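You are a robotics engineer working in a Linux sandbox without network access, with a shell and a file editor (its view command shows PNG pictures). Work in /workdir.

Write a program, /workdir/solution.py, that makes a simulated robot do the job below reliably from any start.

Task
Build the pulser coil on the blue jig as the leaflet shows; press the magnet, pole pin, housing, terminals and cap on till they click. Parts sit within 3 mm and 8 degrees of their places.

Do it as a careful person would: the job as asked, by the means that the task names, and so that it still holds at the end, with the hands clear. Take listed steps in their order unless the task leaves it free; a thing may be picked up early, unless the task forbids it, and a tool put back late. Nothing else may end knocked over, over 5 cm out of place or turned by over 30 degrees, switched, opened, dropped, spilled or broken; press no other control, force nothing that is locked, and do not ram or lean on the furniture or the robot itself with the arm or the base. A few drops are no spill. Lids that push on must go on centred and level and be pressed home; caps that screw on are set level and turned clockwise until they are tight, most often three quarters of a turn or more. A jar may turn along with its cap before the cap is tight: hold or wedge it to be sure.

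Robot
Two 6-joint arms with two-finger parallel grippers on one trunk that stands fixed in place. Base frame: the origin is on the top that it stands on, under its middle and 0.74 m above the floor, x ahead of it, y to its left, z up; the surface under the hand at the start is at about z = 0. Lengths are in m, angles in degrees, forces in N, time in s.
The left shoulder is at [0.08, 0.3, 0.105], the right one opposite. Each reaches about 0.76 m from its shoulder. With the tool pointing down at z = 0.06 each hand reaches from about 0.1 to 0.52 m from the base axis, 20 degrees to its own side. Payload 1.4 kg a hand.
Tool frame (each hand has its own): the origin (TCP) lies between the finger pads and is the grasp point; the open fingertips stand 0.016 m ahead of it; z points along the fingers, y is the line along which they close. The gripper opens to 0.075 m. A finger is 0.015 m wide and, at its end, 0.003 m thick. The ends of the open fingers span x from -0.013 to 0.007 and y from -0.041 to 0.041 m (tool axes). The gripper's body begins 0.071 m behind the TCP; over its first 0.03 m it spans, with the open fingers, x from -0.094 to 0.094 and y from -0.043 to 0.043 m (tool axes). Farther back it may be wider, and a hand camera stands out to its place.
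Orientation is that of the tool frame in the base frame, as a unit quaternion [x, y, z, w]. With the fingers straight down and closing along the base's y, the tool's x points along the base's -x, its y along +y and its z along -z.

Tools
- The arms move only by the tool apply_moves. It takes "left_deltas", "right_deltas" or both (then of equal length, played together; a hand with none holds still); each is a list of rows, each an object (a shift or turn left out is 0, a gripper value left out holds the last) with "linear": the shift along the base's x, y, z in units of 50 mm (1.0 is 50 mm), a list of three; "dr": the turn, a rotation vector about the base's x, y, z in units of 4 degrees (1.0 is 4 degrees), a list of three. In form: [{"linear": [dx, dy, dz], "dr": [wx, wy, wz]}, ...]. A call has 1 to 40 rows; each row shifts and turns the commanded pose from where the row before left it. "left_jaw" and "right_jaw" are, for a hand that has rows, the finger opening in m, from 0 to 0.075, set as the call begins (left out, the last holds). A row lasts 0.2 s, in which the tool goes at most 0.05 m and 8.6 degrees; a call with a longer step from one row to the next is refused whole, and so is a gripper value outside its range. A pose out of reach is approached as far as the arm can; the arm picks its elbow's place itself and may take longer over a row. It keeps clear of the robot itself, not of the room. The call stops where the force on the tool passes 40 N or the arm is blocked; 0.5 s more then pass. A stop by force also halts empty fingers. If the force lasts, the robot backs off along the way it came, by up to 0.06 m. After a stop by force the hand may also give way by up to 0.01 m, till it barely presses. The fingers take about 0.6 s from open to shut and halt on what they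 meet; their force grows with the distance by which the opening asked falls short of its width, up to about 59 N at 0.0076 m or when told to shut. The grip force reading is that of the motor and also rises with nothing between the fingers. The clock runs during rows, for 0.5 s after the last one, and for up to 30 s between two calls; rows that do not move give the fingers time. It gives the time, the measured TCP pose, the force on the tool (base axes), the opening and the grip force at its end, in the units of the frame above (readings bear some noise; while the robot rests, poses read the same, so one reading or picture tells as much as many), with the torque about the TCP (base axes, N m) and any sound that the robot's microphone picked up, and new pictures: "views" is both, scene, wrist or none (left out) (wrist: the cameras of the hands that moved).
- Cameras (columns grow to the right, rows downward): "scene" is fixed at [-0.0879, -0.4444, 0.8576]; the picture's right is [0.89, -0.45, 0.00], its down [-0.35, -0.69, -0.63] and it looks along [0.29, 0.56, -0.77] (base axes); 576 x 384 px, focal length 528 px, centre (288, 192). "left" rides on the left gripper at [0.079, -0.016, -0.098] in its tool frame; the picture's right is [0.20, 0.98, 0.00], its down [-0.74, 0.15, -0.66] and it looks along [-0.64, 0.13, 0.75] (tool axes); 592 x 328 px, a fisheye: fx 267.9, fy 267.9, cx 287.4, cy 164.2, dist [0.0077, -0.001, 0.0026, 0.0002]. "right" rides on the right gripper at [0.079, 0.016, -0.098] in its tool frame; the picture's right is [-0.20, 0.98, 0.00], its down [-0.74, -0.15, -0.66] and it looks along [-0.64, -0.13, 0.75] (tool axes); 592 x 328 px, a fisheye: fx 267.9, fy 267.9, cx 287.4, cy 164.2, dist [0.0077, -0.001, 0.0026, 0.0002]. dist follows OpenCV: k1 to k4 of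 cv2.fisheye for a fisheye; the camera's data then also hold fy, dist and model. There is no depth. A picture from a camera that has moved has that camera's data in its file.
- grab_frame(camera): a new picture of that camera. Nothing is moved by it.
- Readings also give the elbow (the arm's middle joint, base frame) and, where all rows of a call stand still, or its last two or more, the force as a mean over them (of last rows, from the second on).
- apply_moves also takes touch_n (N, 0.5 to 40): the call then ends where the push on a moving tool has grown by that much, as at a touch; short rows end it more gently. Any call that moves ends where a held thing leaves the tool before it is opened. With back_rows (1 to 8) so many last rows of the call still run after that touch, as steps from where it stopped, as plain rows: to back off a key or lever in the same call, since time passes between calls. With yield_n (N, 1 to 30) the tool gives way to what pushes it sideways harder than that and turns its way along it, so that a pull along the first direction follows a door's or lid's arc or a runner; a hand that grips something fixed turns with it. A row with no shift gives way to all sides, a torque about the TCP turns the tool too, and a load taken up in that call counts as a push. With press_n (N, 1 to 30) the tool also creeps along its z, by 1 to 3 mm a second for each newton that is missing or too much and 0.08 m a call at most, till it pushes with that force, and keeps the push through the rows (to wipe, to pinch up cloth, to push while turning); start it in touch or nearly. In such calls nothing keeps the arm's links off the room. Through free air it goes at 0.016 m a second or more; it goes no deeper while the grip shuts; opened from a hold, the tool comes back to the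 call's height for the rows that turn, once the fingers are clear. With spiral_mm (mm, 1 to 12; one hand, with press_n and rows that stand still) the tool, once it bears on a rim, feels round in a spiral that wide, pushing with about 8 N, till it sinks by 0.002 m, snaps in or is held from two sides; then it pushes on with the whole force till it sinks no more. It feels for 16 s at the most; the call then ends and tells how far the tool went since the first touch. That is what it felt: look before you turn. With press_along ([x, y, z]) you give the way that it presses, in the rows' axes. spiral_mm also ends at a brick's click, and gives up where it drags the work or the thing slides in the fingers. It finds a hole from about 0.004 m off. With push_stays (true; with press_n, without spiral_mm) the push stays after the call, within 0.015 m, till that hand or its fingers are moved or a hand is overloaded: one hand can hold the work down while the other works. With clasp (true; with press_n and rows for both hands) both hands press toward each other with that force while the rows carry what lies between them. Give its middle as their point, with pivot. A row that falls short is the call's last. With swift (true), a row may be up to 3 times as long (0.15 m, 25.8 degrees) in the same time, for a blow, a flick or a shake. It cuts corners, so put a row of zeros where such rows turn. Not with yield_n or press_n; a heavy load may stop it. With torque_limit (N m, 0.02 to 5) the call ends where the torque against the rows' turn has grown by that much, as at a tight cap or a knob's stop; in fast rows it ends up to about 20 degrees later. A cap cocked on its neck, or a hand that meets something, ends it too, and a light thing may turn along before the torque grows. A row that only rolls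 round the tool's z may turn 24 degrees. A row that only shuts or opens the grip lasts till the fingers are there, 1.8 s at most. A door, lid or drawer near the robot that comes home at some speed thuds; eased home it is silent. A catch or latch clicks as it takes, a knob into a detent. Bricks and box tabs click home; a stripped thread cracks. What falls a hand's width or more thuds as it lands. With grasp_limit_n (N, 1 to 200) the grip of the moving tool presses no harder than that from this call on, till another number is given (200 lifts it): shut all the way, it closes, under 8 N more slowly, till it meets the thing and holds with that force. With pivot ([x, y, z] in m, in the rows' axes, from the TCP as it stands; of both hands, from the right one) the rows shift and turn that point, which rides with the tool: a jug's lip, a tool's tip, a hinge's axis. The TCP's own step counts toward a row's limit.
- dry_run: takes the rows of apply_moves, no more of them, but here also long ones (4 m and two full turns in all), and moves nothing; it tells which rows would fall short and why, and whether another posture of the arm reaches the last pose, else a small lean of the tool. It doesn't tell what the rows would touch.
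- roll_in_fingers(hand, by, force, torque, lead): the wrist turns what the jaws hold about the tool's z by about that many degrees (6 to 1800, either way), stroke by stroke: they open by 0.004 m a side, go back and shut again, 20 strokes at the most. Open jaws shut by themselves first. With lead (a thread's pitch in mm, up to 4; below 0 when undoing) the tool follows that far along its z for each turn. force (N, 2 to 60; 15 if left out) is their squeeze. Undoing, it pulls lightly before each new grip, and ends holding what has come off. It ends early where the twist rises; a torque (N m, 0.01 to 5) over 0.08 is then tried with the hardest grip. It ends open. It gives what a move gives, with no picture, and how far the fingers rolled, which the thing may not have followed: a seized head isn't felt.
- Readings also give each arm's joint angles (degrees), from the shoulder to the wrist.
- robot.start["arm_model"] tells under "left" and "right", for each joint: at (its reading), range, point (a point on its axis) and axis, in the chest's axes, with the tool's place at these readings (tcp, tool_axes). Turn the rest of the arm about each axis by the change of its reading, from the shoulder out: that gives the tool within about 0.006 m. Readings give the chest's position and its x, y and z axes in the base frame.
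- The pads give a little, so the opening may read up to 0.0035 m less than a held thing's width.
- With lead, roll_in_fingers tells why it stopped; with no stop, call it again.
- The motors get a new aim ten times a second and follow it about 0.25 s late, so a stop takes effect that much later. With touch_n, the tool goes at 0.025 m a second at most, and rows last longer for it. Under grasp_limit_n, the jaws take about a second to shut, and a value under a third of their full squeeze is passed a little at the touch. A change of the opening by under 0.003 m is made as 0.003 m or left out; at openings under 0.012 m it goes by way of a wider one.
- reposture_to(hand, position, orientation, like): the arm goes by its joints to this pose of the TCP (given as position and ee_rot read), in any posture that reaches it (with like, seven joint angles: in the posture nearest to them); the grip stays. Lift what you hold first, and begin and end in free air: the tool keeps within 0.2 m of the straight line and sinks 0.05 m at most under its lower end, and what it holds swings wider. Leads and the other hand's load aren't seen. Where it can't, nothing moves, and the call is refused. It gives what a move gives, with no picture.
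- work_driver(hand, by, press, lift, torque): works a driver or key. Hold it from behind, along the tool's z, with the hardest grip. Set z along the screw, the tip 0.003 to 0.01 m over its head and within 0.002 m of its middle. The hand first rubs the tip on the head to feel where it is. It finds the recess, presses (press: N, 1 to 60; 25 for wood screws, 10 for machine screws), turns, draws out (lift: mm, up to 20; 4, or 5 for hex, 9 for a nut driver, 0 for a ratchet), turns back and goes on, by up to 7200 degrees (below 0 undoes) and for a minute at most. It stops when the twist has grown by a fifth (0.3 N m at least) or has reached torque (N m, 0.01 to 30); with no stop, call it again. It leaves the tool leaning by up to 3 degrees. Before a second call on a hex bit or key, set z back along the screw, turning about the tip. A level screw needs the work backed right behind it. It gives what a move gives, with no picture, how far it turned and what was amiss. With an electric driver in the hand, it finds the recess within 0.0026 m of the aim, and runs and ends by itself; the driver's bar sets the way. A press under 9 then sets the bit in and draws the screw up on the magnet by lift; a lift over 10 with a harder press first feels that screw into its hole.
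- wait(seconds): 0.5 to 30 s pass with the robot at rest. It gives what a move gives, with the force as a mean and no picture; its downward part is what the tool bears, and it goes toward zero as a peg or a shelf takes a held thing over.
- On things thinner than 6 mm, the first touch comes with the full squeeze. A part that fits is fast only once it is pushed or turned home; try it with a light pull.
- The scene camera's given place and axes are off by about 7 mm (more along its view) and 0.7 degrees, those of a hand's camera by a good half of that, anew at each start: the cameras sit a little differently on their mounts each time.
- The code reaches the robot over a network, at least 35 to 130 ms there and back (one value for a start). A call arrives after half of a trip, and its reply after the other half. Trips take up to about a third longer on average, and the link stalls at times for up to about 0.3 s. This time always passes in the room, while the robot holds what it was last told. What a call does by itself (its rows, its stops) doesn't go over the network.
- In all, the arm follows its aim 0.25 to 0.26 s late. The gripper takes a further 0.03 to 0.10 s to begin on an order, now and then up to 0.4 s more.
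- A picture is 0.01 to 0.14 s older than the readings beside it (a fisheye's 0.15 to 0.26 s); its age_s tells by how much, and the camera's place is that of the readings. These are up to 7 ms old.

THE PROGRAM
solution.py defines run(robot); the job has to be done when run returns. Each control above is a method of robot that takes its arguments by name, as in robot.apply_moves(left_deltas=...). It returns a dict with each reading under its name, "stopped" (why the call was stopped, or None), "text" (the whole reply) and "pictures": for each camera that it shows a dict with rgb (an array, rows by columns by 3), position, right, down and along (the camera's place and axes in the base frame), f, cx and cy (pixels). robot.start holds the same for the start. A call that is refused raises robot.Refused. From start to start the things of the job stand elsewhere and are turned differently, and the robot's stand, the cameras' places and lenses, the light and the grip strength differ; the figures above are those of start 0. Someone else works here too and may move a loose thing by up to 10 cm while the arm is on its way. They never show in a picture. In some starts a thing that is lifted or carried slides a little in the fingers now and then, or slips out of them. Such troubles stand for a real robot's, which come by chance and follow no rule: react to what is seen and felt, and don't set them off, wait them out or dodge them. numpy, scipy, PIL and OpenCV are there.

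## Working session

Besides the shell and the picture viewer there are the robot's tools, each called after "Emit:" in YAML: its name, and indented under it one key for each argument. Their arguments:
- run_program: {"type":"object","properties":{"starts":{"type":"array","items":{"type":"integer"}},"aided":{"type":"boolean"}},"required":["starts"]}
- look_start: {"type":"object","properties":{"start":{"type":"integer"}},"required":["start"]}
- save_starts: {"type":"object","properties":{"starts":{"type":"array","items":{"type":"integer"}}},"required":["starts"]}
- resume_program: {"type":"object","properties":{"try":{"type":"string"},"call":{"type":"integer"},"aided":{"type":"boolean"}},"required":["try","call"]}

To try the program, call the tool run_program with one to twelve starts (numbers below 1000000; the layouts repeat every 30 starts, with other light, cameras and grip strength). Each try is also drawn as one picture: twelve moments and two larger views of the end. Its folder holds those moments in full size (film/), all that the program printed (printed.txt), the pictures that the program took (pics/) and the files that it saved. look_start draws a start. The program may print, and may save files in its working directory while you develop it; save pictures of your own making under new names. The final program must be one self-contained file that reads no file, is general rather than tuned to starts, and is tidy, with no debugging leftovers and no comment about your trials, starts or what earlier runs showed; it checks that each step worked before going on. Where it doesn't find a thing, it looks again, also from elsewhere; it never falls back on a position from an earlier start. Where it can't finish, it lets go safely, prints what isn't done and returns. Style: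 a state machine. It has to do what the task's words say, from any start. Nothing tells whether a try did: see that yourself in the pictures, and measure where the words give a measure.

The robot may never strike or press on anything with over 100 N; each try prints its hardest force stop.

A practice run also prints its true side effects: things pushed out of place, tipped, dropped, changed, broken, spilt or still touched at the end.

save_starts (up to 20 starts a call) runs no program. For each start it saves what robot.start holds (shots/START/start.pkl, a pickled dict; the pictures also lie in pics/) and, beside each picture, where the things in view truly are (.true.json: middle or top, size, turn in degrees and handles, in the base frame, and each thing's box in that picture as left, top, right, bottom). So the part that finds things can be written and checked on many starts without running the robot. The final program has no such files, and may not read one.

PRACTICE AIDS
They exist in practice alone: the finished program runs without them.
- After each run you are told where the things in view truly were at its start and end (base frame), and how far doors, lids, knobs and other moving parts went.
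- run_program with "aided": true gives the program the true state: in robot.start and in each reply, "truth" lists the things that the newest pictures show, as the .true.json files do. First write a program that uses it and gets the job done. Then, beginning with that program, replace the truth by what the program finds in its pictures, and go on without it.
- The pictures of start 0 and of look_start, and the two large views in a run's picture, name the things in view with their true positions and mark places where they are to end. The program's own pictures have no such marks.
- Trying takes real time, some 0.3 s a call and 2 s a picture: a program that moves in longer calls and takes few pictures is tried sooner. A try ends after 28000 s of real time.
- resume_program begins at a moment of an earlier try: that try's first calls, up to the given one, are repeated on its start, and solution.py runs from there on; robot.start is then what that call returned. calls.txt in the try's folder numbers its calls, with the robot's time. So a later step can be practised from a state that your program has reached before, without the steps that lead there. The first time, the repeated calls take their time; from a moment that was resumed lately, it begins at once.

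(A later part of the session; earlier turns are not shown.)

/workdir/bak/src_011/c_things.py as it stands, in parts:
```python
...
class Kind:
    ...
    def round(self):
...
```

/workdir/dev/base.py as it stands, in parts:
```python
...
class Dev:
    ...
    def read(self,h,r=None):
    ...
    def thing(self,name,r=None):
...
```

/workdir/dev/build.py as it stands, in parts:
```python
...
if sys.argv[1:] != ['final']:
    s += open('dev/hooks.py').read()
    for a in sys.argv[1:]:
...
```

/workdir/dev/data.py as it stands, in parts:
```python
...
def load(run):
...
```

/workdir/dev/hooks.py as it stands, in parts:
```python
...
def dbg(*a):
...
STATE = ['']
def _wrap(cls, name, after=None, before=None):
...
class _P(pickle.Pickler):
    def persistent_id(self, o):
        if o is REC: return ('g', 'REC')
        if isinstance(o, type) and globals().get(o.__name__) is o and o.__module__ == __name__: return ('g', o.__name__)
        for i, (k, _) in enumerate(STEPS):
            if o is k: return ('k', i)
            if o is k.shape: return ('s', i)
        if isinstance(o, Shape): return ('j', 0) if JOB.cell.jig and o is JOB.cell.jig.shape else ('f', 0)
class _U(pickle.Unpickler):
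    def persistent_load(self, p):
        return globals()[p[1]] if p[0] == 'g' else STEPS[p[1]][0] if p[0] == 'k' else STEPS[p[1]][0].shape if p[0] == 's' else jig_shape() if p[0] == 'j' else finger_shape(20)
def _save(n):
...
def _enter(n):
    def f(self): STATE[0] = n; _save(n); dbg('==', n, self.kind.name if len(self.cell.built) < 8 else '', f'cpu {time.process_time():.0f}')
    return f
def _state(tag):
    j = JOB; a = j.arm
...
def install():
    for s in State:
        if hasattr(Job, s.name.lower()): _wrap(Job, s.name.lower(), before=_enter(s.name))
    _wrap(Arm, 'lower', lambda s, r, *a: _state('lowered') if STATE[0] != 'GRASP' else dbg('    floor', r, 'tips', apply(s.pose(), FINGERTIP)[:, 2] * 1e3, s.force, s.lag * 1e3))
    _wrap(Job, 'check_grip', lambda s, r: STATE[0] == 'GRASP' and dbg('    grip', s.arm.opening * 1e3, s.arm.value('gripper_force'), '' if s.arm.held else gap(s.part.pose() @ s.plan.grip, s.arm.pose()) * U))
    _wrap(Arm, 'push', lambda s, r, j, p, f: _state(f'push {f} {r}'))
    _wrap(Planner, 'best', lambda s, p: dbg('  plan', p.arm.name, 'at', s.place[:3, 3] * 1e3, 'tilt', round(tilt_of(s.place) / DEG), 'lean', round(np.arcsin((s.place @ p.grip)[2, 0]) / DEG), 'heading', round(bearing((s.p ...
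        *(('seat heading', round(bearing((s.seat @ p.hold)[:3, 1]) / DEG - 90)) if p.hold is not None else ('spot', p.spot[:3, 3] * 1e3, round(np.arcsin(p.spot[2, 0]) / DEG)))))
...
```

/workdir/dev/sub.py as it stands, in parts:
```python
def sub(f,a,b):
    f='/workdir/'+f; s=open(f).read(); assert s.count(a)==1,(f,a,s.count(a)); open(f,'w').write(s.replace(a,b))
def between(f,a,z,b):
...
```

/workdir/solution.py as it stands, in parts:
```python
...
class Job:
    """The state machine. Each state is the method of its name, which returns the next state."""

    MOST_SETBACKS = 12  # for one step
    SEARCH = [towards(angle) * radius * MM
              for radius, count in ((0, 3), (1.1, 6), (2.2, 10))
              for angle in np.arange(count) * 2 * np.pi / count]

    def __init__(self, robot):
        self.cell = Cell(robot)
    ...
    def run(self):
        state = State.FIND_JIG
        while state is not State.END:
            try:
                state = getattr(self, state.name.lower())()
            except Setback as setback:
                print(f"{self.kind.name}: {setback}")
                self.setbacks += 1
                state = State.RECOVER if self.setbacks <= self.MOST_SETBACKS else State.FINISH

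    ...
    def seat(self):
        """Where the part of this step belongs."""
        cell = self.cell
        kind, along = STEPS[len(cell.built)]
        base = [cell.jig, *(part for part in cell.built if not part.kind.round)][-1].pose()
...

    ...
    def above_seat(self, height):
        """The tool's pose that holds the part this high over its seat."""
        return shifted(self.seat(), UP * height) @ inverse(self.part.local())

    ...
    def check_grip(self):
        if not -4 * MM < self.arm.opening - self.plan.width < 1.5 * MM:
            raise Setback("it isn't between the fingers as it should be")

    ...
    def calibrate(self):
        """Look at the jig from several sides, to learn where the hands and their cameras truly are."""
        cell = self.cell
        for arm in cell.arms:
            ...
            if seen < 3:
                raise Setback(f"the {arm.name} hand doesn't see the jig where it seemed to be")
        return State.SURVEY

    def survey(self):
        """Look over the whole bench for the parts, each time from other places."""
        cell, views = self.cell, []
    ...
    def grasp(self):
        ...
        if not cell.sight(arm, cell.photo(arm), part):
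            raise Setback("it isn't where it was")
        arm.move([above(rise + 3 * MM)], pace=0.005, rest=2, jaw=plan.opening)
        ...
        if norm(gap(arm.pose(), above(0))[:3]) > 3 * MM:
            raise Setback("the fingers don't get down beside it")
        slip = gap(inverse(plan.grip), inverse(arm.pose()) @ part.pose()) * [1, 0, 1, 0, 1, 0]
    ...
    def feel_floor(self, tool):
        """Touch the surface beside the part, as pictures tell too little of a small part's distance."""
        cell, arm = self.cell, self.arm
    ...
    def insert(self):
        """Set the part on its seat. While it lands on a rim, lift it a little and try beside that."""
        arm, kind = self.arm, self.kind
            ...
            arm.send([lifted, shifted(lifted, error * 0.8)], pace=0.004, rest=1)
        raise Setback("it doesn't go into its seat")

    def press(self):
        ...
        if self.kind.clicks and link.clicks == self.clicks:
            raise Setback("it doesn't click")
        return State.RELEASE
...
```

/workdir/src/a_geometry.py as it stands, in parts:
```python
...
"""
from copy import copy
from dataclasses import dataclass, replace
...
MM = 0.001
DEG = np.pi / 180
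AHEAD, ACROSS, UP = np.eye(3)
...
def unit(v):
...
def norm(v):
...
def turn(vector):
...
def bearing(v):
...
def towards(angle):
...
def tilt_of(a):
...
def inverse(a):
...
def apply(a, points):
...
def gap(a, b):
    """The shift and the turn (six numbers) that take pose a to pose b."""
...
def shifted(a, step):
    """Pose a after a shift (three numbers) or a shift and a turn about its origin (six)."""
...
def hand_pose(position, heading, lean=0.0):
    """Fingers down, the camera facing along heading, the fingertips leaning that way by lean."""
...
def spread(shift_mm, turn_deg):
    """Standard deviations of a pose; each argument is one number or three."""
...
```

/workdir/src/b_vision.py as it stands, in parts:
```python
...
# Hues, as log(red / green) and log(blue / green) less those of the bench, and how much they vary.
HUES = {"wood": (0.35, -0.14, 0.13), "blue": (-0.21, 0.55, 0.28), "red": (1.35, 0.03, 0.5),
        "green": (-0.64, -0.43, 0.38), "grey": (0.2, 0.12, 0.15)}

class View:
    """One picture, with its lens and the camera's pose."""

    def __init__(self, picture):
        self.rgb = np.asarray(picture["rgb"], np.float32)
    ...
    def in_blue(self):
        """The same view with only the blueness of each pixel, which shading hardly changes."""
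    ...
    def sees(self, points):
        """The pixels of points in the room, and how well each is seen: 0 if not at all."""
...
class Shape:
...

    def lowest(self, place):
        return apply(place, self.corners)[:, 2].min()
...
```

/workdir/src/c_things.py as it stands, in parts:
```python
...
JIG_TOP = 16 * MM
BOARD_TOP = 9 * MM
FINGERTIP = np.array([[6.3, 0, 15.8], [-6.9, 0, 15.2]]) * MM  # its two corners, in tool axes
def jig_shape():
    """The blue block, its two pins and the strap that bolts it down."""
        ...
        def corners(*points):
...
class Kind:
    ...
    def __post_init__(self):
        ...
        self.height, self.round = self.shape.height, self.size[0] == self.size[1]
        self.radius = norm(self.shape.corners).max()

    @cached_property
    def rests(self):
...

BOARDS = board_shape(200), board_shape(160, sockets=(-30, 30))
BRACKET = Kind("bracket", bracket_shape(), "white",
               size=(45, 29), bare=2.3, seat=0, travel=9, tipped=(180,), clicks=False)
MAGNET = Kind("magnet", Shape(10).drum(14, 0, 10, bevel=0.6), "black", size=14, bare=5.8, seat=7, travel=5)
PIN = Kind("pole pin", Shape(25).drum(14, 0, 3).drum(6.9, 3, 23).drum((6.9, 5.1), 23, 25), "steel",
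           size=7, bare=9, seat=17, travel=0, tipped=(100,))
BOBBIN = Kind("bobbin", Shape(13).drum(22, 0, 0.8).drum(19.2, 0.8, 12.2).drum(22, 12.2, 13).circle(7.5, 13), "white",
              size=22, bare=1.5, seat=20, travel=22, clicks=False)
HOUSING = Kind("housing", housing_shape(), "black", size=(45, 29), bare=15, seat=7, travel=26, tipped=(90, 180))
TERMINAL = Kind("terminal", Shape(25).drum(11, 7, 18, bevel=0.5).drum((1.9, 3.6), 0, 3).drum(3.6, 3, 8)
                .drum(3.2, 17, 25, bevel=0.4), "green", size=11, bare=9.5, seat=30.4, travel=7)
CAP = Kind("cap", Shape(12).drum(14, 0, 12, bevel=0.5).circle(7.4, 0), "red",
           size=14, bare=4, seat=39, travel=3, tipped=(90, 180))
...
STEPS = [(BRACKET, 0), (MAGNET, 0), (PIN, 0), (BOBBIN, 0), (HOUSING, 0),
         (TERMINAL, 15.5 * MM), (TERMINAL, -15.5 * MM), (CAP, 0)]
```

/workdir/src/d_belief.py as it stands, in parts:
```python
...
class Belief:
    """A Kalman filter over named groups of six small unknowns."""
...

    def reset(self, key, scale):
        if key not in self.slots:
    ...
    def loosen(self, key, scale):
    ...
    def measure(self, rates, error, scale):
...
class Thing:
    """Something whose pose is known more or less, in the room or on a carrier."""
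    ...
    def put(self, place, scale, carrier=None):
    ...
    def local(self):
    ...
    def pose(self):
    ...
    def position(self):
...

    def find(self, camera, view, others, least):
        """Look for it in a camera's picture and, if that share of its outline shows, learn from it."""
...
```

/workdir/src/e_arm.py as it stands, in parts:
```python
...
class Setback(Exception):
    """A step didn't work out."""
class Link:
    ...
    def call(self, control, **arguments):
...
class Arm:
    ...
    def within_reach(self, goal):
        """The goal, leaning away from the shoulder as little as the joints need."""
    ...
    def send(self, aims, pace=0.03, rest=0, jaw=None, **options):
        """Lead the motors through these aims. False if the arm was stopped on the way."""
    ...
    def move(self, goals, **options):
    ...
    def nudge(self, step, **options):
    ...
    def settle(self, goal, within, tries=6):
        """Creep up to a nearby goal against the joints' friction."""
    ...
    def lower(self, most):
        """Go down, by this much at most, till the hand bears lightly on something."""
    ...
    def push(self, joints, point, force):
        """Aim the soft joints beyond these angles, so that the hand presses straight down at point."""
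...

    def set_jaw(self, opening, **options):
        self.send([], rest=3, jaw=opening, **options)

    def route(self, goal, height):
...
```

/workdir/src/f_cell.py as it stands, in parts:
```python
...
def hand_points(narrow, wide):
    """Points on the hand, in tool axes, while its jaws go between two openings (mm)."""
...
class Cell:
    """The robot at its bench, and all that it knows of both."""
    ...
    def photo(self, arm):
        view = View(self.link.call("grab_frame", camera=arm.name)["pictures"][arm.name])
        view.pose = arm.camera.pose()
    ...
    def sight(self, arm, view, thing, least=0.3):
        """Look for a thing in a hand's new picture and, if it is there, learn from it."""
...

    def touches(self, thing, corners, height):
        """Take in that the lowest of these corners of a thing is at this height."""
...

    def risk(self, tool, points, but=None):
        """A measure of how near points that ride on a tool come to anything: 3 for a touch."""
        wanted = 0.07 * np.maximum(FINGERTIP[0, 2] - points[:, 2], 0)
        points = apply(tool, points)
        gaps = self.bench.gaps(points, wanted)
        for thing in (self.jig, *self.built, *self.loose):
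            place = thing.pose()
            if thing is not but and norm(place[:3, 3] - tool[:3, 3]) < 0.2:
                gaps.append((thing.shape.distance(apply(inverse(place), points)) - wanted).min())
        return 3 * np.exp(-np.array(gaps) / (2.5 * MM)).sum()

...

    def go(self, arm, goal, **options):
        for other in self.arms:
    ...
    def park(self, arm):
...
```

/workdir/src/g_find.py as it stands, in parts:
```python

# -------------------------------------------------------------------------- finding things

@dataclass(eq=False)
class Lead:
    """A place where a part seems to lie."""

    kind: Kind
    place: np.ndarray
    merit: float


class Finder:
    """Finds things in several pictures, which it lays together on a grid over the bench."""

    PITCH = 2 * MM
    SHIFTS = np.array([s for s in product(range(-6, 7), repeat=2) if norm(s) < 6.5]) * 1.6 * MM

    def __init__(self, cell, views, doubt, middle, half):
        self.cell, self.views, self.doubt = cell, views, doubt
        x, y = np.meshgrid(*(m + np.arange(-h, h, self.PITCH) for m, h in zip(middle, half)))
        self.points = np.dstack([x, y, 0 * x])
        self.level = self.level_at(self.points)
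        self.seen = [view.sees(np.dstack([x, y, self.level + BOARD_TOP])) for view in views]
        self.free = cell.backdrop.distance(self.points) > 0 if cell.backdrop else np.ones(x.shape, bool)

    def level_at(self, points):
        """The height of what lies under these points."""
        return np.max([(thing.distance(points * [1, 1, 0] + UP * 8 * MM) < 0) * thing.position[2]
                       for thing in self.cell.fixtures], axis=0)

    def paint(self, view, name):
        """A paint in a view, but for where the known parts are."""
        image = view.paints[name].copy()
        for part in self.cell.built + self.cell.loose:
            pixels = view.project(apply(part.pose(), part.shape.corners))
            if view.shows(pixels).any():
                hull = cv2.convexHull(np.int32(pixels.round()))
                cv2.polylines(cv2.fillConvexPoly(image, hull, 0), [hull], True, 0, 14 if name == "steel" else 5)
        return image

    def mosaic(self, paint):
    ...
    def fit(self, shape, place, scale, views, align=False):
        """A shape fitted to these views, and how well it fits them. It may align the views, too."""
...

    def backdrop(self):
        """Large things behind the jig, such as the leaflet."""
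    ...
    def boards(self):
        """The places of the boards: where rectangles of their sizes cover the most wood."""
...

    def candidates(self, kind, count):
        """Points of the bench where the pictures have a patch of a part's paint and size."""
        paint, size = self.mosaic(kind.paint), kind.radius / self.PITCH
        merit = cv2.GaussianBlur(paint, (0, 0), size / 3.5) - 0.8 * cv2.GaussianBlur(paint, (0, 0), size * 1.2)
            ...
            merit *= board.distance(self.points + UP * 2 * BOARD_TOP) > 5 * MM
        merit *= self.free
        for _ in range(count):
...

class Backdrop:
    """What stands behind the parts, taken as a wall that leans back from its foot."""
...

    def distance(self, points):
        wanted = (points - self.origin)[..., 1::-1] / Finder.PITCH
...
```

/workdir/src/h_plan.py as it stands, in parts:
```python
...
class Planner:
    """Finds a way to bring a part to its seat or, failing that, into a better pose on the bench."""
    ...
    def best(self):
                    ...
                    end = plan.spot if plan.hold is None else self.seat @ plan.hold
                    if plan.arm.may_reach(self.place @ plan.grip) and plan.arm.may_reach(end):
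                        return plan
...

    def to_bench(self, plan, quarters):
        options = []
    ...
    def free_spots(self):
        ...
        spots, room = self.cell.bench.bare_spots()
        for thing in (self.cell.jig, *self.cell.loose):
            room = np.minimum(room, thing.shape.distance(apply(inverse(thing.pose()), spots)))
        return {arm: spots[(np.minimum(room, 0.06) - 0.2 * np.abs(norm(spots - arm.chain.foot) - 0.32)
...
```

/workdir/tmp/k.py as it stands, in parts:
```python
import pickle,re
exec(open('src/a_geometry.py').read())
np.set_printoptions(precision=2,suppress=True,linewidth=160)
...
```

```bash
cd /workdir && cat > tmp/e.py <<'E'
exec(open('/workdir/dev/sub.py').read())
f='src/b_vision.py'
between(f,'HUES = {','\n\n\nclass View','''HUES = {"bench": (0, 0, 0.14), "wood": (0.35, -0.14, 0.13), "blue": (-0.21, 0.55, 0.28),
        "red": (1.35, 0.03, 0.5), "green": (-0.64, -0.43, 0.38), "grey": (0.2, 0.12, 0.15)}''')
between(f,'    def distance(self, points):','    def lowest','''    def distance(self, points, margin=0.0, upward=1.0):
        """About how far these points lie outside of it; a gap above it counts upward times."""
        return np.min([((points @ planes[:, :3].T + planes[:, 3] - margin)
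                        * np.where(planes[:, 2] > 0.99, upward, 1)).max(-1) for planes in self.solids], axis=0)

''')
f='src/d_belief.py'
between(f,'    def distance(self, points):','    def find','''    def distance(self, points, *options):
        return self.shape.distance(apply(inverse(self.pose()), points), *options)

''')
f='src/e_arm.py'
sub(f,'''    def set_jaw(self, opening, **options):
        self.send([], rest=3, jaw=opening, **options)
''','''    def set_jaw(self, opening):
        self.send([], rest=3, jaw=opening)

    def lift(self, height):
        self.move([self.within_reach(shifted(self.pose(), UP * height))], pace=0.006)
''')
f='src/f_cell.py'
between(f,'    def risk(self','    def way','''    def risk(self, tool, points, but=None):
        """A measure of how near points that ride on a tool come to anything: 3 for a touch."""
        margin = 0.07 * np.maximum(FINGERTIP[0, 2] - points[:, 2:], 0)
        points = apply(tool, points)
        gaps = [4 * (points[:, 2:] - margin).min(), (self.bench.wall_distance(points) - margin[:, 0]).min()]
        gaps += [thing.distance(points, margin, 4 if thing in self.boards else 1).min() for thing in self.things
                 if thing is not but and norm(thing.position - tool[:3, 3]) < 0.22]
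        return 3 * np.exp(-np.array(gaps) / (2.5 * MM)).sum()

''')
s=open('/workdir/'+f).read()
s=s[:s.index('    def go(self')]+'''    def park(self, but=None):
        for arm in self.arms:
            if arm is not but and arm not in self.parked:
                out = arm.side * 12 * DEG
                goal = hand_pose(arm.chain.foot + towards(out) * 0.23 + UP * 0.14, out)
                arm.move(self.way(arm, arm.within_reach(goal)))
                self.parked.add(arm)

    def may_reach(self, arm, goal):
        self.park(but=arm)
        try:
            return arm.may_reach(arm.within_reach(goal))
        except Setback:
            return False

    def go(self, arm, goal, **options):
        self.park(but=arm)
        self.parked.discard(arm)
        arm.move(self.way(arm, arm.within_reach(goal)), rest=1, **options)

    def look_at(self, arm, point, distance, lean, swing=0.0):
        """A picture of a point from this far, just ahead of the fingertips; swing turns the hand.
        None if the arm can't get there."""
        tool = hand_pose(point, bearing(point - arm.chain.foot) - arm.side * swing * DEG, lean * DEG)
        tool = tool @ pose(-apply(arm.camera.local(), unit(np.array([0, -0.22, 1])) * distance))
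        if self.bench and self.risk(tool, hand_points(0, 75)) > 0.1 or not self.may_reach(arm, tool):
            return None
        self.go(arm, tool, jaw=0.075)
        return self.photo(arm)

    def look_around(self, stations):
        """Pictures from those stations that can be reached, placed by the jig where they show it."""
        for arm, *station in stations:
            if view := self.look_at(arm, *station):
                self.sight(arm, view, self.jig, 0.5)
                yield view

    def add_loose(self, kind, place):
        tilt, heading = (0.2, 0.01) if kind.round and abs(place[2, 2]) > 0.9 else (1, 3)
        self.loose.append(Thing(self.belief, place, spread((3, 3, 0.5), (tilt, tilt, heading)), kind.shape, kind=kind))
        return self.loose[-1]


'''
open('/workdir/'+f,'w').write(s)

f='src/g_find.py'
between(f,'\n# -------------------------------------------------------------------------- finding things','    def level_at','''# -------------------------------------------------------------------------- finding things

PITCH = 2 * MM  # of the grids that are laid over the bench


def grid(middle, half, height=0.0):
    x, y = np.meshgrid(*(m + np.arange(-h, h, PITCH) for m, h in zip(middle, half)))
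    return np.dstack([x, y, 0 * x + height])


def best_cover(image, points, half):
    """Where on a grid a rectangle has the image's highest mean: that mean and the rectangle's pose."""
    offsets, options = grid((0, 0), [norm(half)] * 2), []
    for heading in np.arange(0, 180, 3) * DEG:
        inside = np.float32((np.abs(offsets @ turn(UP * heading))[..., :2] < half).all(-1))
        cover = cv2.filter2D(image, -1, inside / inside.sum(), borderType=cv2.BORDER_CONSTANT)
        options.append((cover.max(), heading, cover.argmax()))
    cover, heading, index = max(options)
    return cover, pose(points.reshape(-1, 3)[index], turn(UP * heading))


def spot_jig(view):
    """The rough pose of the jig, if this picture shows it."""
    points = grid((0.3, 0), (0.22, 0.3), 0.75 * JIG_TOP)
    pixels, seen = view.sees(points)
    blue = np.float32((cv2.remap(view.in_blue().rgb, pixels, None, cv2.INTER_LINEAR) > 50) & (seen > 0))
    cover, place = best_cover(cv2.GaussianBlur(blue, (0, 0), 2), points, JIG.points.max((0, 1))[:2])
    return shifted(place, UP * 0.25 * JIG_TOP) if cover > 0.7 else None


class Bench:
    """Where the bench is bare, and the wall of large things, such as the leaflet, at its back."""

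    def __init__(self, origin, bare, walled):
        self.origin = origin
        self.room, before, behind = (cv2.distanceTransform(mask, cv2.DIST_L2, 5) * PITCH
                                     for mask in (bare, 1 - walled, walled))
        self.wall = before - behind

    def wall_distance(self, points):
        """The wall is taken to lean back from its foot."""
        index = np.clip((points - self.origin)[..., 1::-1] / PITCH + 0.5, 0, np.array(self.wall.shape) - 1).astype(int)
        return 0.87 * self.wall[index[..., 0], index[..., 1]] + 0.5 * points[..., 2]

    def bare_spots(self):
        """Some points of bare bench, and how much room each has."""
        rows, columns = np.array(np.nonzero(self.room[::4, ::4])) * 4
        return self.origin + np.c_[columns, rows, 0 * rows] * PITCH, self.room[rows, columns]


@dataclass(eq=False)
class Lead:
    """A place where a part seems to lie, and how well the part fits the pictures there."""

    SURE, LIKELY = 0.53, 0.42

    kind: Kind
    place: np.ndarray
    merit: float
    inspected: bool = False

    @property
    def promise(self):
        return self.merit + 0.13 * (not self.inspected)


class Finder:
    """Finds things in several pictures, which it lays together on a grid over the bench."""

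    SHIFTS = np.array([s for s in product(range(-6, 7), repeat=2) if norm(s) < 6.5]) * 1.6 * MM

    def __init__(self, cell, views, doubt, points):
        self.cell, self.views, self.doubt, self.points = cell, views, doubt, points
        self.lay_out()

    def lay_out(self):
        self.level = self.level_at(self.points)
        self.seen = [view.sees(self.points + UP * (self.level[..., None] + BOARD_TOP)) for view in self.views]

''')
between(f,'    def backdrop(self):','    def candidates','''    def bench(self):
        walled = np.uint8((self.mosaic("grey") + self.mosaic("blue") > 0.6)
                          & (self.points[..., 0] > self.cell.jig.position[0] + 0.1))
        for way, size in ((cv2.MORPH_OPEN, 5), (cv2.MORPH_CLOSE, 5), (cv2.MORPH_OPEN, (45, 7))):
            walled = cv2.morphologyEx(walled, way, np.ones(np.broadcast_to(size, 2), np.uint8))
        return Bench(self.points[0, 0].copy(), np.uint8(self.mosaic("bench") > 0.4),
                     np.maximum.accumulate(walled, axis=1))

    def find_boards(self):
        """The boards lie where rectangles of their sizes cover the most wood."""
        wood, details = self.mosaic("wood") - 0.5, self.mosaic("steel")
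        for shape in BOARDS:
            cover, place = best_cover(wood, self.points + UP * BOARD_TOP, shape.corners.max(0)[:2])
            if cover > 0.2:
                ends = place, place @ pose(rotation=turn(UP * np.pi))
                sockets = [shape.distance(apply(inverse(end), self.points + UP * 1.5 * BOARD_TOP)) for end in ends]
                place = ends[np.argmax([details[distance < 2 * MM].sum() for distance in sockets])]
                board = Thing(Belief(), place, spread(0, 0), shape)
                self.refit(board, spread((3, 3, 0.1), (0.05, 0.05, 1.5)))
                wood[board.distance(self.points) < 5 * MM] = -0.5
                self.cell.boards.append(board)
        self.lay_out()

    def refit(self, board, scale):
        """Make a board and the views that show its edges agree."""
        edges = apply(board.pose(), board.shape.points[:, 0])
        if views := [view for view in self.views if view.sees(edges)[1].mean() > 0.3]:
            board.place = self.fit(board.shape, board.place, scale, views, align=True)[0].pose()

''')
sub(f,"kind.radius / self.PITCH","kind.radius / PITCH")
sub(f,"merit *= self.free","merit *= self.cell.bench.wall_distance(self.points) > 0")
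s=open('/workdir/'+f).read(); s=s[:s.index('class Backdrop')]; open('/workdir/'+f,'w').write(s)
sub('src/c_things.py','BOARDS = board','JIG = jig_shape()\nBOARDS = board')
sub('src/c_things.py','''         (TERMINAL, 15.5 * MM), (TERMINAL, -15.5 * MM), (CAP, 0)]
''','''         (TERMINAL, 15.5 * MM), (TERMINAL, -15.5 * MM), (CAP, 0)]
PLAINEST_FIRST = [CAP, TERMINAL, BRACKET, HOUSING, BOBBIN, MAGNET, PIN]
''')
f='src/h_plan.py'
sub(f,"if plan.arm.may_reach(self.place @ plan.grip) and plan.arm.may_reach(end):","if all(self.cell.may_reach(plan.arm, goal) for goal in (self.place @ plan.grip, end)):")
sub(f,'''        for thing in (self.cell.jig, *self.cell.loose):
            room = np.minimum(room, thing.shape.distance(apply(inverse(thing.pose()), spots)))''','''        for thing in self.cell.things:
            room = np.minimum(room, thing.distance(spots))''')
E
python3 tmp/e.py
cat > src/i_job.py <<'E'
# --------------------------------------------------------------------------------- the job

class State(Enum):
    FIND_JIG = auto()
    CALIBRATE = auto()
    SURVEY = auto()
    INSPECT = auto()
    GRASP = auto()
    SET_DOWN = auto()
    CARRY = auto()
    INSERT = auto()
    PRESS = auto()
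    RELEASE = auto()
    CHECK = auto()
    TAMP = auto()
    RECOVER = auto()
    FINISH = auto()
    END = auto()


class Job:
    """The state machine. Each state is the method of its name, which returns the next state."""

    MOST_SETBACKS = 12  # for one step
    SEARCH = [towards(angle) * radius * MM
              for radius, count in ((0, 3), (1.1, 6), (2.2, 10))
              for angle in np.arange(count) * 2 * np.pi / count]

    def __init__(self, robot):
        self.cell = Cell(robot)
        self.part = self.plan = None
        self.leads, self.failed = [], []
        self.setbacks = self.surveys = self.carries = self.pecks = self.presses = self.clicks = 0

    def run(self):
        state = State.FIND_JIG
        while state is not State.END:
            try:
                state = getattr(self, state.name.lower())()
            except Setback as setback:
                print(f"{self.kind.name}: {setback}")
                self.setbacks += 1
                state = State.RECOVER if self.setbacks <= self.MOST_SETBACKS else State.FINISH

    # What the states share

    @property
    def missing(self):
        return [kind for kind, _ in STEPS[len(self.cell.built):]]

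    @property
    def kind(self):
        return self.missing[0]

    @property
    def arm(self):
        return self.plan.arm

    @property
    def clicked(self):
        return self.cell.link.clicks > self.clicks

    @property
    def gripping(self):
        return -4 * MM < self.arm.opening - self.plan.width < 1.5 * MM

    def check_grip(self):
        if not self.gripping:
            raise Setback("it isn't between the fingers as it should be")

    def seat(self):
        """Where the part of this step belongs."""
        cell = self.cell
        kind, along = STEPS[len(cell.built)]
        base = [cell.jig, *(part for part in cell.built if not part.kind.round)][-1].pose()
        height = cell.jig.position[2] + kind.seat + kind.height / 2
        return pose([*apply(base, AHEAD * along)[:2], height], turn(UP * bearing(base[:3, 0])))

    def off_seat(self):
        return gap(self.seat(), self.part.pose())

    def above_seat(self, height):
        """The tool's pose that holds the part this high over its seat."""
        return shifted(self.seat(), UP * height) @ inverse(self.part.local())

    def watch(self):
        """Look at the work, and at the part in the hand, which may have slid."""
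        cell, arm = self.cell, self.arm
        view = cell.photo(arm)
        cell.sight(arm, view, cell.jig, 0.5)
        if arm.held:
            cell.sight_held(arm, view)
        for part in cell.built:
            if not part.kind.round:
                cell.sight(arm, view, part)
        return view

    def let_go(self, opening):
        """Open the fingers and draw them up off the part."""
        arm, part = self.arm, self.part
        if arm.held:
            part.put(part.pose(), spread(1.5, 3))
            arm.held = None
        arm.set_jaw(opening)
        top = apply(part.pose(), part.shape.corners)[:, 2].max()
        arm.lift(max(top - apply(arm.pose(), FINGERTIP)[:, 2].min(), 0) + 12 * MM)

    def expect_part(self):
        """Note that the part should lie about where it was last known to be."""
        self.leads.append(Lead(self.kind, self.part.pose(), 1.0))

    # The states

    def find_jig(self):
        """The scene camera shows the jig; if it doesn't, the hands look for it."""
        cell = self.cell

        def views():
            if not self.setbacks:
                yield View(cell.link.robot.start["pictures"]["scene"])
            cell.park()
            if self.setbacks % 2 == 0:
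                yield View(cell.link.call("grab_frame", camera="scene")["pictures"]["scene"])
            for arm, x in product(cell.arms, (0.25, 0.35)):
                yield cell.look_at(arm, AHEAD * x, 0.25, 15, 5 * self.setbacks)

        for view in filter(None, views()):
            if (place := spot_jig(view)) is not None:
                cell.jig = Thing(cell.belief, place, spread((14, 14, 0.3), (0.05, 0.05, 2.5)), JIG)
                return State.CALIBRATE
        raise Setback("the jig is nowhere to be seen")

    def calibrate(self):
        """Look at the jig from several sides, to learn where the hands and their cameras truly are."""
        cell = self.cell
        for arm in cell.arms:
            seen = 0
            for station in ((0.23, 12, 0), (0.19, -10, -45), (0.2, 25, -30), (0.19, -5, 40)):
                if view := cell.look_at(arm, cell.jig.position, *station):
                    cell.sight(arm, view, arm.fingers)
                    if not seen:
                        cell.glimpse_jig(arm, view)
                    seen += bool(cell.sight(arm, view, cell.jig, 0.5))
            if seen < 3 - self.setbacks // 2:
                raise Setback(f"the {arm.name} hand doesn't see the jig where it seemed to be")
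        return State.SURVEY

    def survey(self):
        """Look over the whole bench for the parts, each time from other places."""
        cell, stations = self.cell, []
        middle = cell.jig.position * [1, 1, 0]
        aside = towards(2.4 * self.surveys) * 0.04 * bool(self.surveys)
        self.surveys += 1
        for arm in cell.arms[::-1]:
            stations += [(arm, middle + aside + [x, y * arm.side, 0], 0.25, lean) for x, y, lean in
                         ((-0.13, 0.06, 5), (0, 0.05, 15), (0.11, 0.06, 22), (0.11, 0.21, 20), (0, 0.23, 8))]
            stations.append((arm, arm.chain.foot + aside + towards(-0.6 * arm.side) * 0.17, 0.23, -12))
        cell.boards, cell.loose, self.leads = [], [], []
        finder = Finder(cell, list(cell.look_around(stations)), spread(2.5, 0.5), grid(middle, (0.3, 0.4)))
        cell.bench = finder.bench()
        finder.find_boards()
        for kind in sorted(self.missing, key=PLAINEST_FIRST.index):
            leads = finder.leads(kind, 5)
            self.leads += leads
            if leads and leads[0].merit > Lead.LIKELY:
                cell.add_loose(kind, leads[0].place)
        return State.INSPECT

    def best_lead(self):
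        leads = [lead for lead in self.leads if lead.kind is self.kind and lead.promise > Lead.LIKELY]
        return max(leads, key=lambda lead: lead.promise, default=None)

    def inspect(self):
        """Take a close look at where the next part seems to lie, and at all that lies around it."""
        cell, lead = self.cell, self.best_lead()
        if not lead:
            raise Setback("it is nowhere to be seen")
        point = np.minimum(lead.place[:3, 3], [1, 1, 0.03])
        arms = sorted(cell.arms, key=lambda arm: abs(norm(point - arm.chain.foot) - 0.33))
        stations = [(arm, point, distance, lean, swing + 15 * np.sin(2.4 * self.setbacks))
                    for (distance, lean), arm, swing in product(((0.17, 10), (0.2, -12)), arms, (-25, 25, -55, 55, 0))]
        self.leads.remove(lead)
        views = list(islice(cell.look_around(stations), 2 + (lead.inspected or self.setbacks > 1)))
        if not views:
            raise Setback("no hand can get a close look at it")
        finder = Finder(cell, views, spread(1.5, 0.3), grid(point, (0.07, 0.07)))
        for board in cell.boards:
            finder.refit(board, spread((4, 4, 0.1), (0.05, 0.05, 1)))
        finder.lay_out()

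        def near(place, other, reach):
            return norm((place[:3, 3] - other)[:2]) < reach

        self.leads = [other for other in self.leads if other.kind is not self.kind or not near(other.place, point, 0.025)]
        stale = [part for part in cell.loose if near(part.pose(), point, 0.06)]
        cell.loose = [part for part in cell.loose if part not in stale]
        self.part = None
        for kind in sorted(self.missing, key=PLAINEST_FIRST.index):
            for found in finder.leads(kind, 2)[:1]:
                same = [part for part in stale if part.kind is kind and near(found.place, part.position, 0.02)]
                found.inspected = near(found.place, point, 0.03)
                self.leads.append(found)
                if found.merit > (Lead.LIKELY if same or kind is self.kind else Lead.SURE + 0.07):
                    stale = [part for part in stale if part not in same]
                    part = cell.add_loose(kind, found.place)
                    if kind is self.kind and found.inspected and (found.merit > Lead.SURE or lead.inspected):
                        self.part = self.part or part
        cell.loose += [part for part in stale if part.kind is not self.kind and not self.setbacks]
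        return State.GRASP if self.part else State.INSPECT

    def grasp(self):
        cell, part = self.cell, self.part
        plan = self.plan = Planner(cell, part, self.seat(), self.failed).best()
        arm = plan.arm

        def above(height):
            return shifted(part.pose() @ plan.grip, UP * height)

        self.failed.append(above(0))
        rise = apply(part.pose(), part.shape.corners)[:, 2].max() - apply(above(0), FINGERTIP)[:, 2].min()
        cell.go(arm, above(rise + 12 * MM), jaw=plan.opening + 15 * MM)
        if not cell.sight(arm, cell.photo(arm), part):
            raise Setback("it isn't where it was")
        arm.move([above(rise + 3 * MM)], pace=0.005, rest=2, jaw=plan.opening)
        arm.settle(above(rise + 3 * MM), 0.7 * MM, 3)
        arm.nudge(gap(arm.pose(), above(2 * MM)), pace=0.004)
        cell.sight(arm, cell.photo(arm), part)
        if part.kind.round:
            self.feel_floor(above(0))
        arm.settle(above(0), 0.6 * MM, 5)
        if norm(gap(arm.pose(), above(0))[:3]) > 3 * MM:
            raise Setback("the fingers don't get down beside it")
        arm.send([], rest=7, jaw=0, grasp_limit_n=45)
        if not self.gripping:
            arm.set_jaw(plan.opening)
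            raise Setback("the fingers don't get hold of it")
        self.leads = [lead for lead in self.leads
                      if lead.kind is not part.kind or norm(lead.place[:3, 3] - part.position) > 0.01]
        slip = gap(inverse(plan.grip), inverse(arm.pose()) @ part.pose()) * [1, 0, 1, 0, 1, 0]
        part.put(shifted(inverse(plan.grip if plan.hold is None else plan.hold), slip),
                 spread((0.8, 0.3, 1.2), (0.7, 2, 0.7)), arm)
        cell.loose.remove(part)
        arm.held, self.carries = part, 0
        arm.lift(0.02)
        self.check_grip()
        return State.SET_DOWN if plan.hold is None else State.CARRY

    def feel_floor(self, tool):
        """Touch the surface beside the part, as pictures tell too little of a small part's distance."""
        cell, arm = self.cell, self.arm
        floor = self.part.shape.lowest(self.part.pose())
        drop = apply(tool, FINGERTIP)[:, 2].min() - floor
        if cell.risk(shifted(tool, UP * (1.5 * MM - drop)), arm.points(), self.part) < 2.5:
            arm.settle(tool, 1.2 * MM, 2)
            if arm.lower(drop + 7 * MM) and abs(apply(arm.pose(), FINGERTIP)[:, 2].min() - floor) < 4.5 * MM:
                cell.touches(arm, FINGERTIP, floor)
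            arm.nudge(UP * (arm.lag + drop), pace=0.004)

    def set_down(self):
        """Put the part on the bench, to take it anew from there."""
        cell, arm, part = self.cell, self.arm, self.part
        spot = self.plan.spot
        if spot is None:
            spot = Planner(cell, part, self.seat(), []).put_away(self.plan)
        cell.go(arm, shifted(spot, UP * 8 * MM), pace=0.02)
        arm.lower(20 * MM)
        arm.nudge(UP * (arm.lag - MM), pace=0.004)
        self.let_go(self.plan.width + 20 * MM)
        self.expect_part()
        self.setbacks += 1
        return State.INSPECT if self.setbacks <= self.MOST_SETBACKS else State.FINISH

    def carry(self):
        """Bring the part over its seat. A small one first touches the rim, which tells its height."""
        cell, arm, kind = self.cell, self.arm, self.kind
        self.carries += 1
        self.pecks = self.presses = 0
        across = unit(self.above_seat(0)[:3, 1] * [1, 1, 0])
        aside = across * np.copysign(6 * MM, across @ (cell.jig.position - self.seat()[:3, 3]))
        aside *= kind.round and kind.travel > 0
        cell.go(arm, shifted(self.above_seat(kind.travel + 12 * MM), aside), pace=0.02)
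        self.check_grip()
        self.watch()
        arm.move([shifted(self.above_seat(kind.travel + 4 * MM), aside)], pace=0.004, rest=1)
        if kind.round and arm.lower(11 * MM):
            self.check_grip()
            cell.touches(self.part, kind.shape.corners, JIG_TOP + kind.seat + kind.travel)
        self.watch()
        return State.INSERT

    def insert(self):
        """Set the part on its seat. While it lands on a rim, lift it a little and try beside that."""
        arm, kind = self.arm, self.kind
        if self.clicked:
            return State.PRESS
        if self.pecks == len(self.SEARCH):
            raise Setback("it doesn't go into its seat")
        height = min(self.off_seat()[2] + 2 * MM, kind.travel + 3 * MM)
        goal = shifted(self.above_seat(height), self.SEARCH[self.pecks])
        lifted = shifted(arm.aim, UP * (arm.lag + 1.5 * MM + goal[2, 3] - arm.pose()[2, 3]))
        arm.send([lifted, shifted(lifted, gap(arm.pose(), goal) * [1, 1, 0, 1, 1, 1] * 0.8)], pace=0.004, rest=1)
        if not self.pecks:
            arm.settle(goal, 0.6 * MM, 3)
        arm.lower(self.off_seat()[2] + 4 * MM)
        self.pecks += 1
        self.check_grip()
        if kind.guided and self.off_seat()[2] < min(0.6 * kind.travel, 3.6 * MM):
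            return State.PRESS
        if self.pecks % 4 == 1 or not kind.guided:
            self.watch()
        centred = norm(self.off_seat()[:2] - self.SEARCH[self.pecks - 1][:2]) < (0.6 + 0.15 * self.pecks) * MM
        return State.PRESS if centred and not kind.guided else State.INSERT

    def press(self):
        """Push the part down, harder and harder till it clicks."""
        arm, kind = self.arm, self.kind
        joints = arm.joints
        for force in (10, 17, 23, 29) if kind.clicks else (6,):
            if not arm.push(joints, self.part.position, force) or self.clicked:
                break
        arm.push(joints, self.part.position, 1)
        self.presses += 1
        if self.clicked or kind.guided or not arm.held:
            return State.RELEASE
        if self.presses > 5:
            raise Setback("it doesn't click")
        return State.INSERT

    def release(self):
        self.let_go(self.plan.width + 6 * MM)
        return State.CHECK

    def check(self):
        """A part is home once it has clicked or, if it isn't one that clicks, is seen in its seat."""
        cell, part, kind = self.cell, self.part, self.kind
        part.put(self.seat(), spread(0.3, 0.4) if self.clicked else spread(1.5, (3, 3, 0.01 if kind.round else 2)))
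        cell.loose.append(part)
        seen = cell.sight(self.arm, self.watch(), part, 0.4)
        seated = seen and norm(self.off_seat()[:3]) < (4 if kind.clicks else 2.8) * MM and tilt_of(part.pose()) < 7 * DEG
        cell.loose.remove(part)
        if self.clicked or seated and not kind.clicks:
            base = cell.built[0] if cell.built else cell.jig
            part.put(inverse(base.pose()) @ (self.seat() if cell.built else part.pose()), spread(0.3, 0.4), base)
            cell.built.append(part)
            self.failed, self.setbacks, self.clicks = [], 0, cell.link.clicks
            return State.INSPECT if self.missing else State.FINISH
        if seated and self.presses < 3:
            return State.TAMP
        self.expect_part()
        raise Setback("it doesn't sit right")

    def tamp(self):
        """Press on the part's top with the shut fingertips."""
        cell, arm, kind = self.cell, self.arm, self.kind

        def above(height):
            top = apply(self.seat(), [0 if kind.round else 13 * MM, 0, kind.height / 2 + height])
            return hand_pose(top, bearing(top - arm.chain.foot)) @ pose(-FINGERTIP.mean(0))

        cell.go(arm, above(15 * MM), jaw=0)
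        self.watch()
        arm.settle(above(7 * MM), 0.6 * MM)
        arm.lower(12 * MM)
        return State.PRESS

    def recover(self):
        """Get clear after a setback, and take the step up again from where that is possible."""
        cell = self.cell
        if not cell.bench:
            return State.FIND_JIG
        if self.clicked:
            return State.RELEASE
        if self.plan and self.arm.held:
            if self.gripping:
                self.arm.lift(0.015)
                return State.CARRY if self.plan.hold is not None and self.carries < 2 else State.SET_DOWN
            at_seat = norm(self.off_seat()[:2]) < 4 * MM
            self.let_go(self.arm.opening)
            self.arm.set_jaw(self.plan.width + 6 * MM)
            if at_seat:
                return State.CHECK
            self.expect_part()
        return State.INSPECT if self.best_lead() else State.SURVEY

    def finish(self):
        """Put down what is still held, take the hands away and tell what isn't done."""
        if self.plan and self.arm.held:
            with suppress(Setback):
                self.set_down()
            if self.arm.held:
                with suppress(Setback):
                    self.arm.lower(0.2)
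                    self.let_go(self.plan.width + 10 * MM)
        with suppress(Setback):
            self.cell.park()
        print("Not done: " + ", ".join(kind.name for kind in self.missing) if self.missing else "The coil is built.")
        return State.END


def run(robot):
    Job(robot).run()
E
cat > tmp/e.py <<'E'
exec(open('/workdir/dev/sub.py').read())
sub('src/a_geometry.py','from copy import','from contextlib import suppress\nfrom copy import')
sub('src/c_things.py','''        self.radius = norm(self.shape.corners).max()
''','''        self.radius = norm(self.shape.corners).max()
        self.guided = self.travel > 4 * MM  # whether it can be felt to sink into its seat
''')
sub('src/f_cell.py','    def touches(self','''    def sight_held(self, arm, view):
        """Look at the part in a hand. If it fits far better elsewhere, it has slid in the fingers."""
        self.belief.loosen(arm.held, spread((0.2, 0, 0.3), (0, 0.5, 0)))
        before, outcomes = self.belief.state(), []
        for slide, doubt in ((spread(0, 0), 0), (spread((2.5, 0, 3), (0, 8, 0)), 0.08)):
            self.belief.restore(before)
            self.belief.loosen(arm.held, slide)
            found = self.sight(arm, view, arm.held)
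            outcomes.append(((found.merit if found else 0) - doubt, self.belief.state()))
        self.belief.restore(max(outcomes, key=lambda outcome: outcome[0])[1])

    def glimpse_jig(self, arm, view):
        """Take in roughly where a hand's picture has the jig, so that its edges can be found."""
        def where():
            return inverse(arm.camera.pose()) @ self.jig.pose()

        if (place := spot_jig(view)) is not None:
            rates = self.belief.rates(where, arm.camera.keys + self.jig.keys)[:3]
            self.belief.measure(rates, gap(where(), inverse(view.pose) @ place)[:3], [6 * MM] * 3)

    def touches(self''')
sub('src/d_belief.py','    def reset(self, key, scale):','''    def state(self):
        return self.mean.copy(), self.cov.copy()

    def restore(self, state):
        self.mean, self.cov = (each.copy() for each in state)

    def reset(self, key, scale):''')
f='dev/hooks.py'
sub(f,"        if isinstance(o, Shape): return ('j', 0) if JOB.cell.jig and o is JOB.cell.jig.shape else ('f', 0)","        if isinstance(o, Shape): return ('j', 0) if o is JIG else ('b', BOARDS.index(o)) if o in BOARDS else ('f', 0)")
sub(f,"jig_shape() if p[0] == 'j' else","JIG if p[0] == 'j' else BOARDS[p[1]] if p[0] == 'b' else")
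sub(f,"    def f(self): STATE[0] = n; _save(n); dbg(","    def f(self):\n        if n == STATE[0] == 'INSERT': return\n        STATE[0] = n; _save(n); dbg(")
sub(f,"    _wrap(Planner, 'best'","""    _wrap(Finder, 'leads', lambda s, r, k, c: r and r[0].merit > .35 and dbg('    lead', k.name, *[f'{l.merit:.2f} {((l.place[:3, 3] - JOB.cell.jig.position * [1, 1, 0]) * 1e3).round()} t{tilt_of(l.place) / DEG:.0f}' + (f' h{bearing(l.place[:3, 2]) / DEG:.0f}' if l.place[2, 2] < .5 else '') for l in r[:3] if l.merit > .35]))
    _wrap(Planner, 'best'""")
sub(f,"_state('lowered') if STATE[0] != 'GRASP'","_state('lowered') if STATE[0] not in ('GRASP', 'SET_DOWN')")
sub('src/h_plan.py','    def to_bench(self, plan, quarters):','''    def put_away(self, plan):
        """The tool's pose for setting down a part that is in the hand."""
        plan = replace(plan, grip=inverse(self.part.local()))
        if plan := self.to_bench(plan, 0) or self.to_bench(plan, 1):
            return plan.spot
        raise Setback("there is no room to set it down")

    def to_bench(self, plan, quarters):''')
E
python3 tmp/e.py && python3 dev/build.py && cat > tmp/j.py <<'E'
exec(open('/workdir/dev/u2.py').read())
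import time
for n in range(30):
    s=pickle.load(open(f'/workdir/shots/{n}/start.pkl','rb')); T=json.load(open(glob.glob(f'/workdir/shots/{n}/pics/*scene*.true.json')[0]))
    T=T if isinstance(T,list) else T.get('things',T)
    yp=min([t for t in T if t['name']=='yellow plug'],key=lambda t:t['centre'][1],default=None)
    _b=best_cover; C=[]
    def best_cover(*a): r=_b(*a); C.append(r[0]); return r
    p=spot_jig(View(s['pictures']['scene'])); best_cover=_b
    print(n,f'{C[0]:.2f}',None if p is None else (((p[:2,3]-np.array(yp['centre'][:2])+[.061,.322])*1e3).round() if yp else p[:2,3].round(2),round(bearing(p[:3,0])/DEG)),end=' | ')
E
python3 tmp/j.py
```

```text
0 0.99 (array([6., 6.]), 90) | 1 0.99 (array([ 4., -4.]), 90) | 2 0.97 (array([2., 8.]), 90) | 3 0.98 (array([12., -8.]), 90) | 4 1.00 (array([8., 2.]), 90) | 5 0.98 (array([  8., -10.]), 90) | 6 0.99 (array([ 8., -6.]), 90) | 7 0.98 (array([14.,  6.]), 90) | 8 1.00 (array([-4., -2.]), 90) | 9 0.99 (array([ 0., 14.]), 90) | 10 1.00 (array([-12.,   8.]), 90) | 11 0.98 (array([-4.,  6.]), 90) | 12 0.99 (array([16.,  8.]), 90) | 13 1.00 (array([ 2., 24.]), 90) | 14 0.98 (array([2., 0.]), 90) | 15 0.98 (array([12.,  8.]), 90) | 16 1.00 (array([-4., -2.]), 90) | 17 0.99 (array([ 8., -6.]), 90) | 18 0.97 (array([-2., -8.]), 90) | 19 0.98 (array([2., 2.]), 90) | 20 0.99 (array([ 2., -4.]), 90) | 21 0.99 (array([2., 6.]), 90) | 22 0.98 (array([18.,  4.]), 90) | 23 0.99 (array([  4., -10.]), 90) | 24 0.98 (array([6., 8.]), 90) | 25 0.99 (array([  2., -10.]), 90) | 26 0.98 (array([10.,  8.]), 90) | 27 0.99 (array([-4., -4.]), 90) | 28 1.00 (array([-2.,  8.]), 90) | 29 0.99 (array([-2., -6.]), 90) | 
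```

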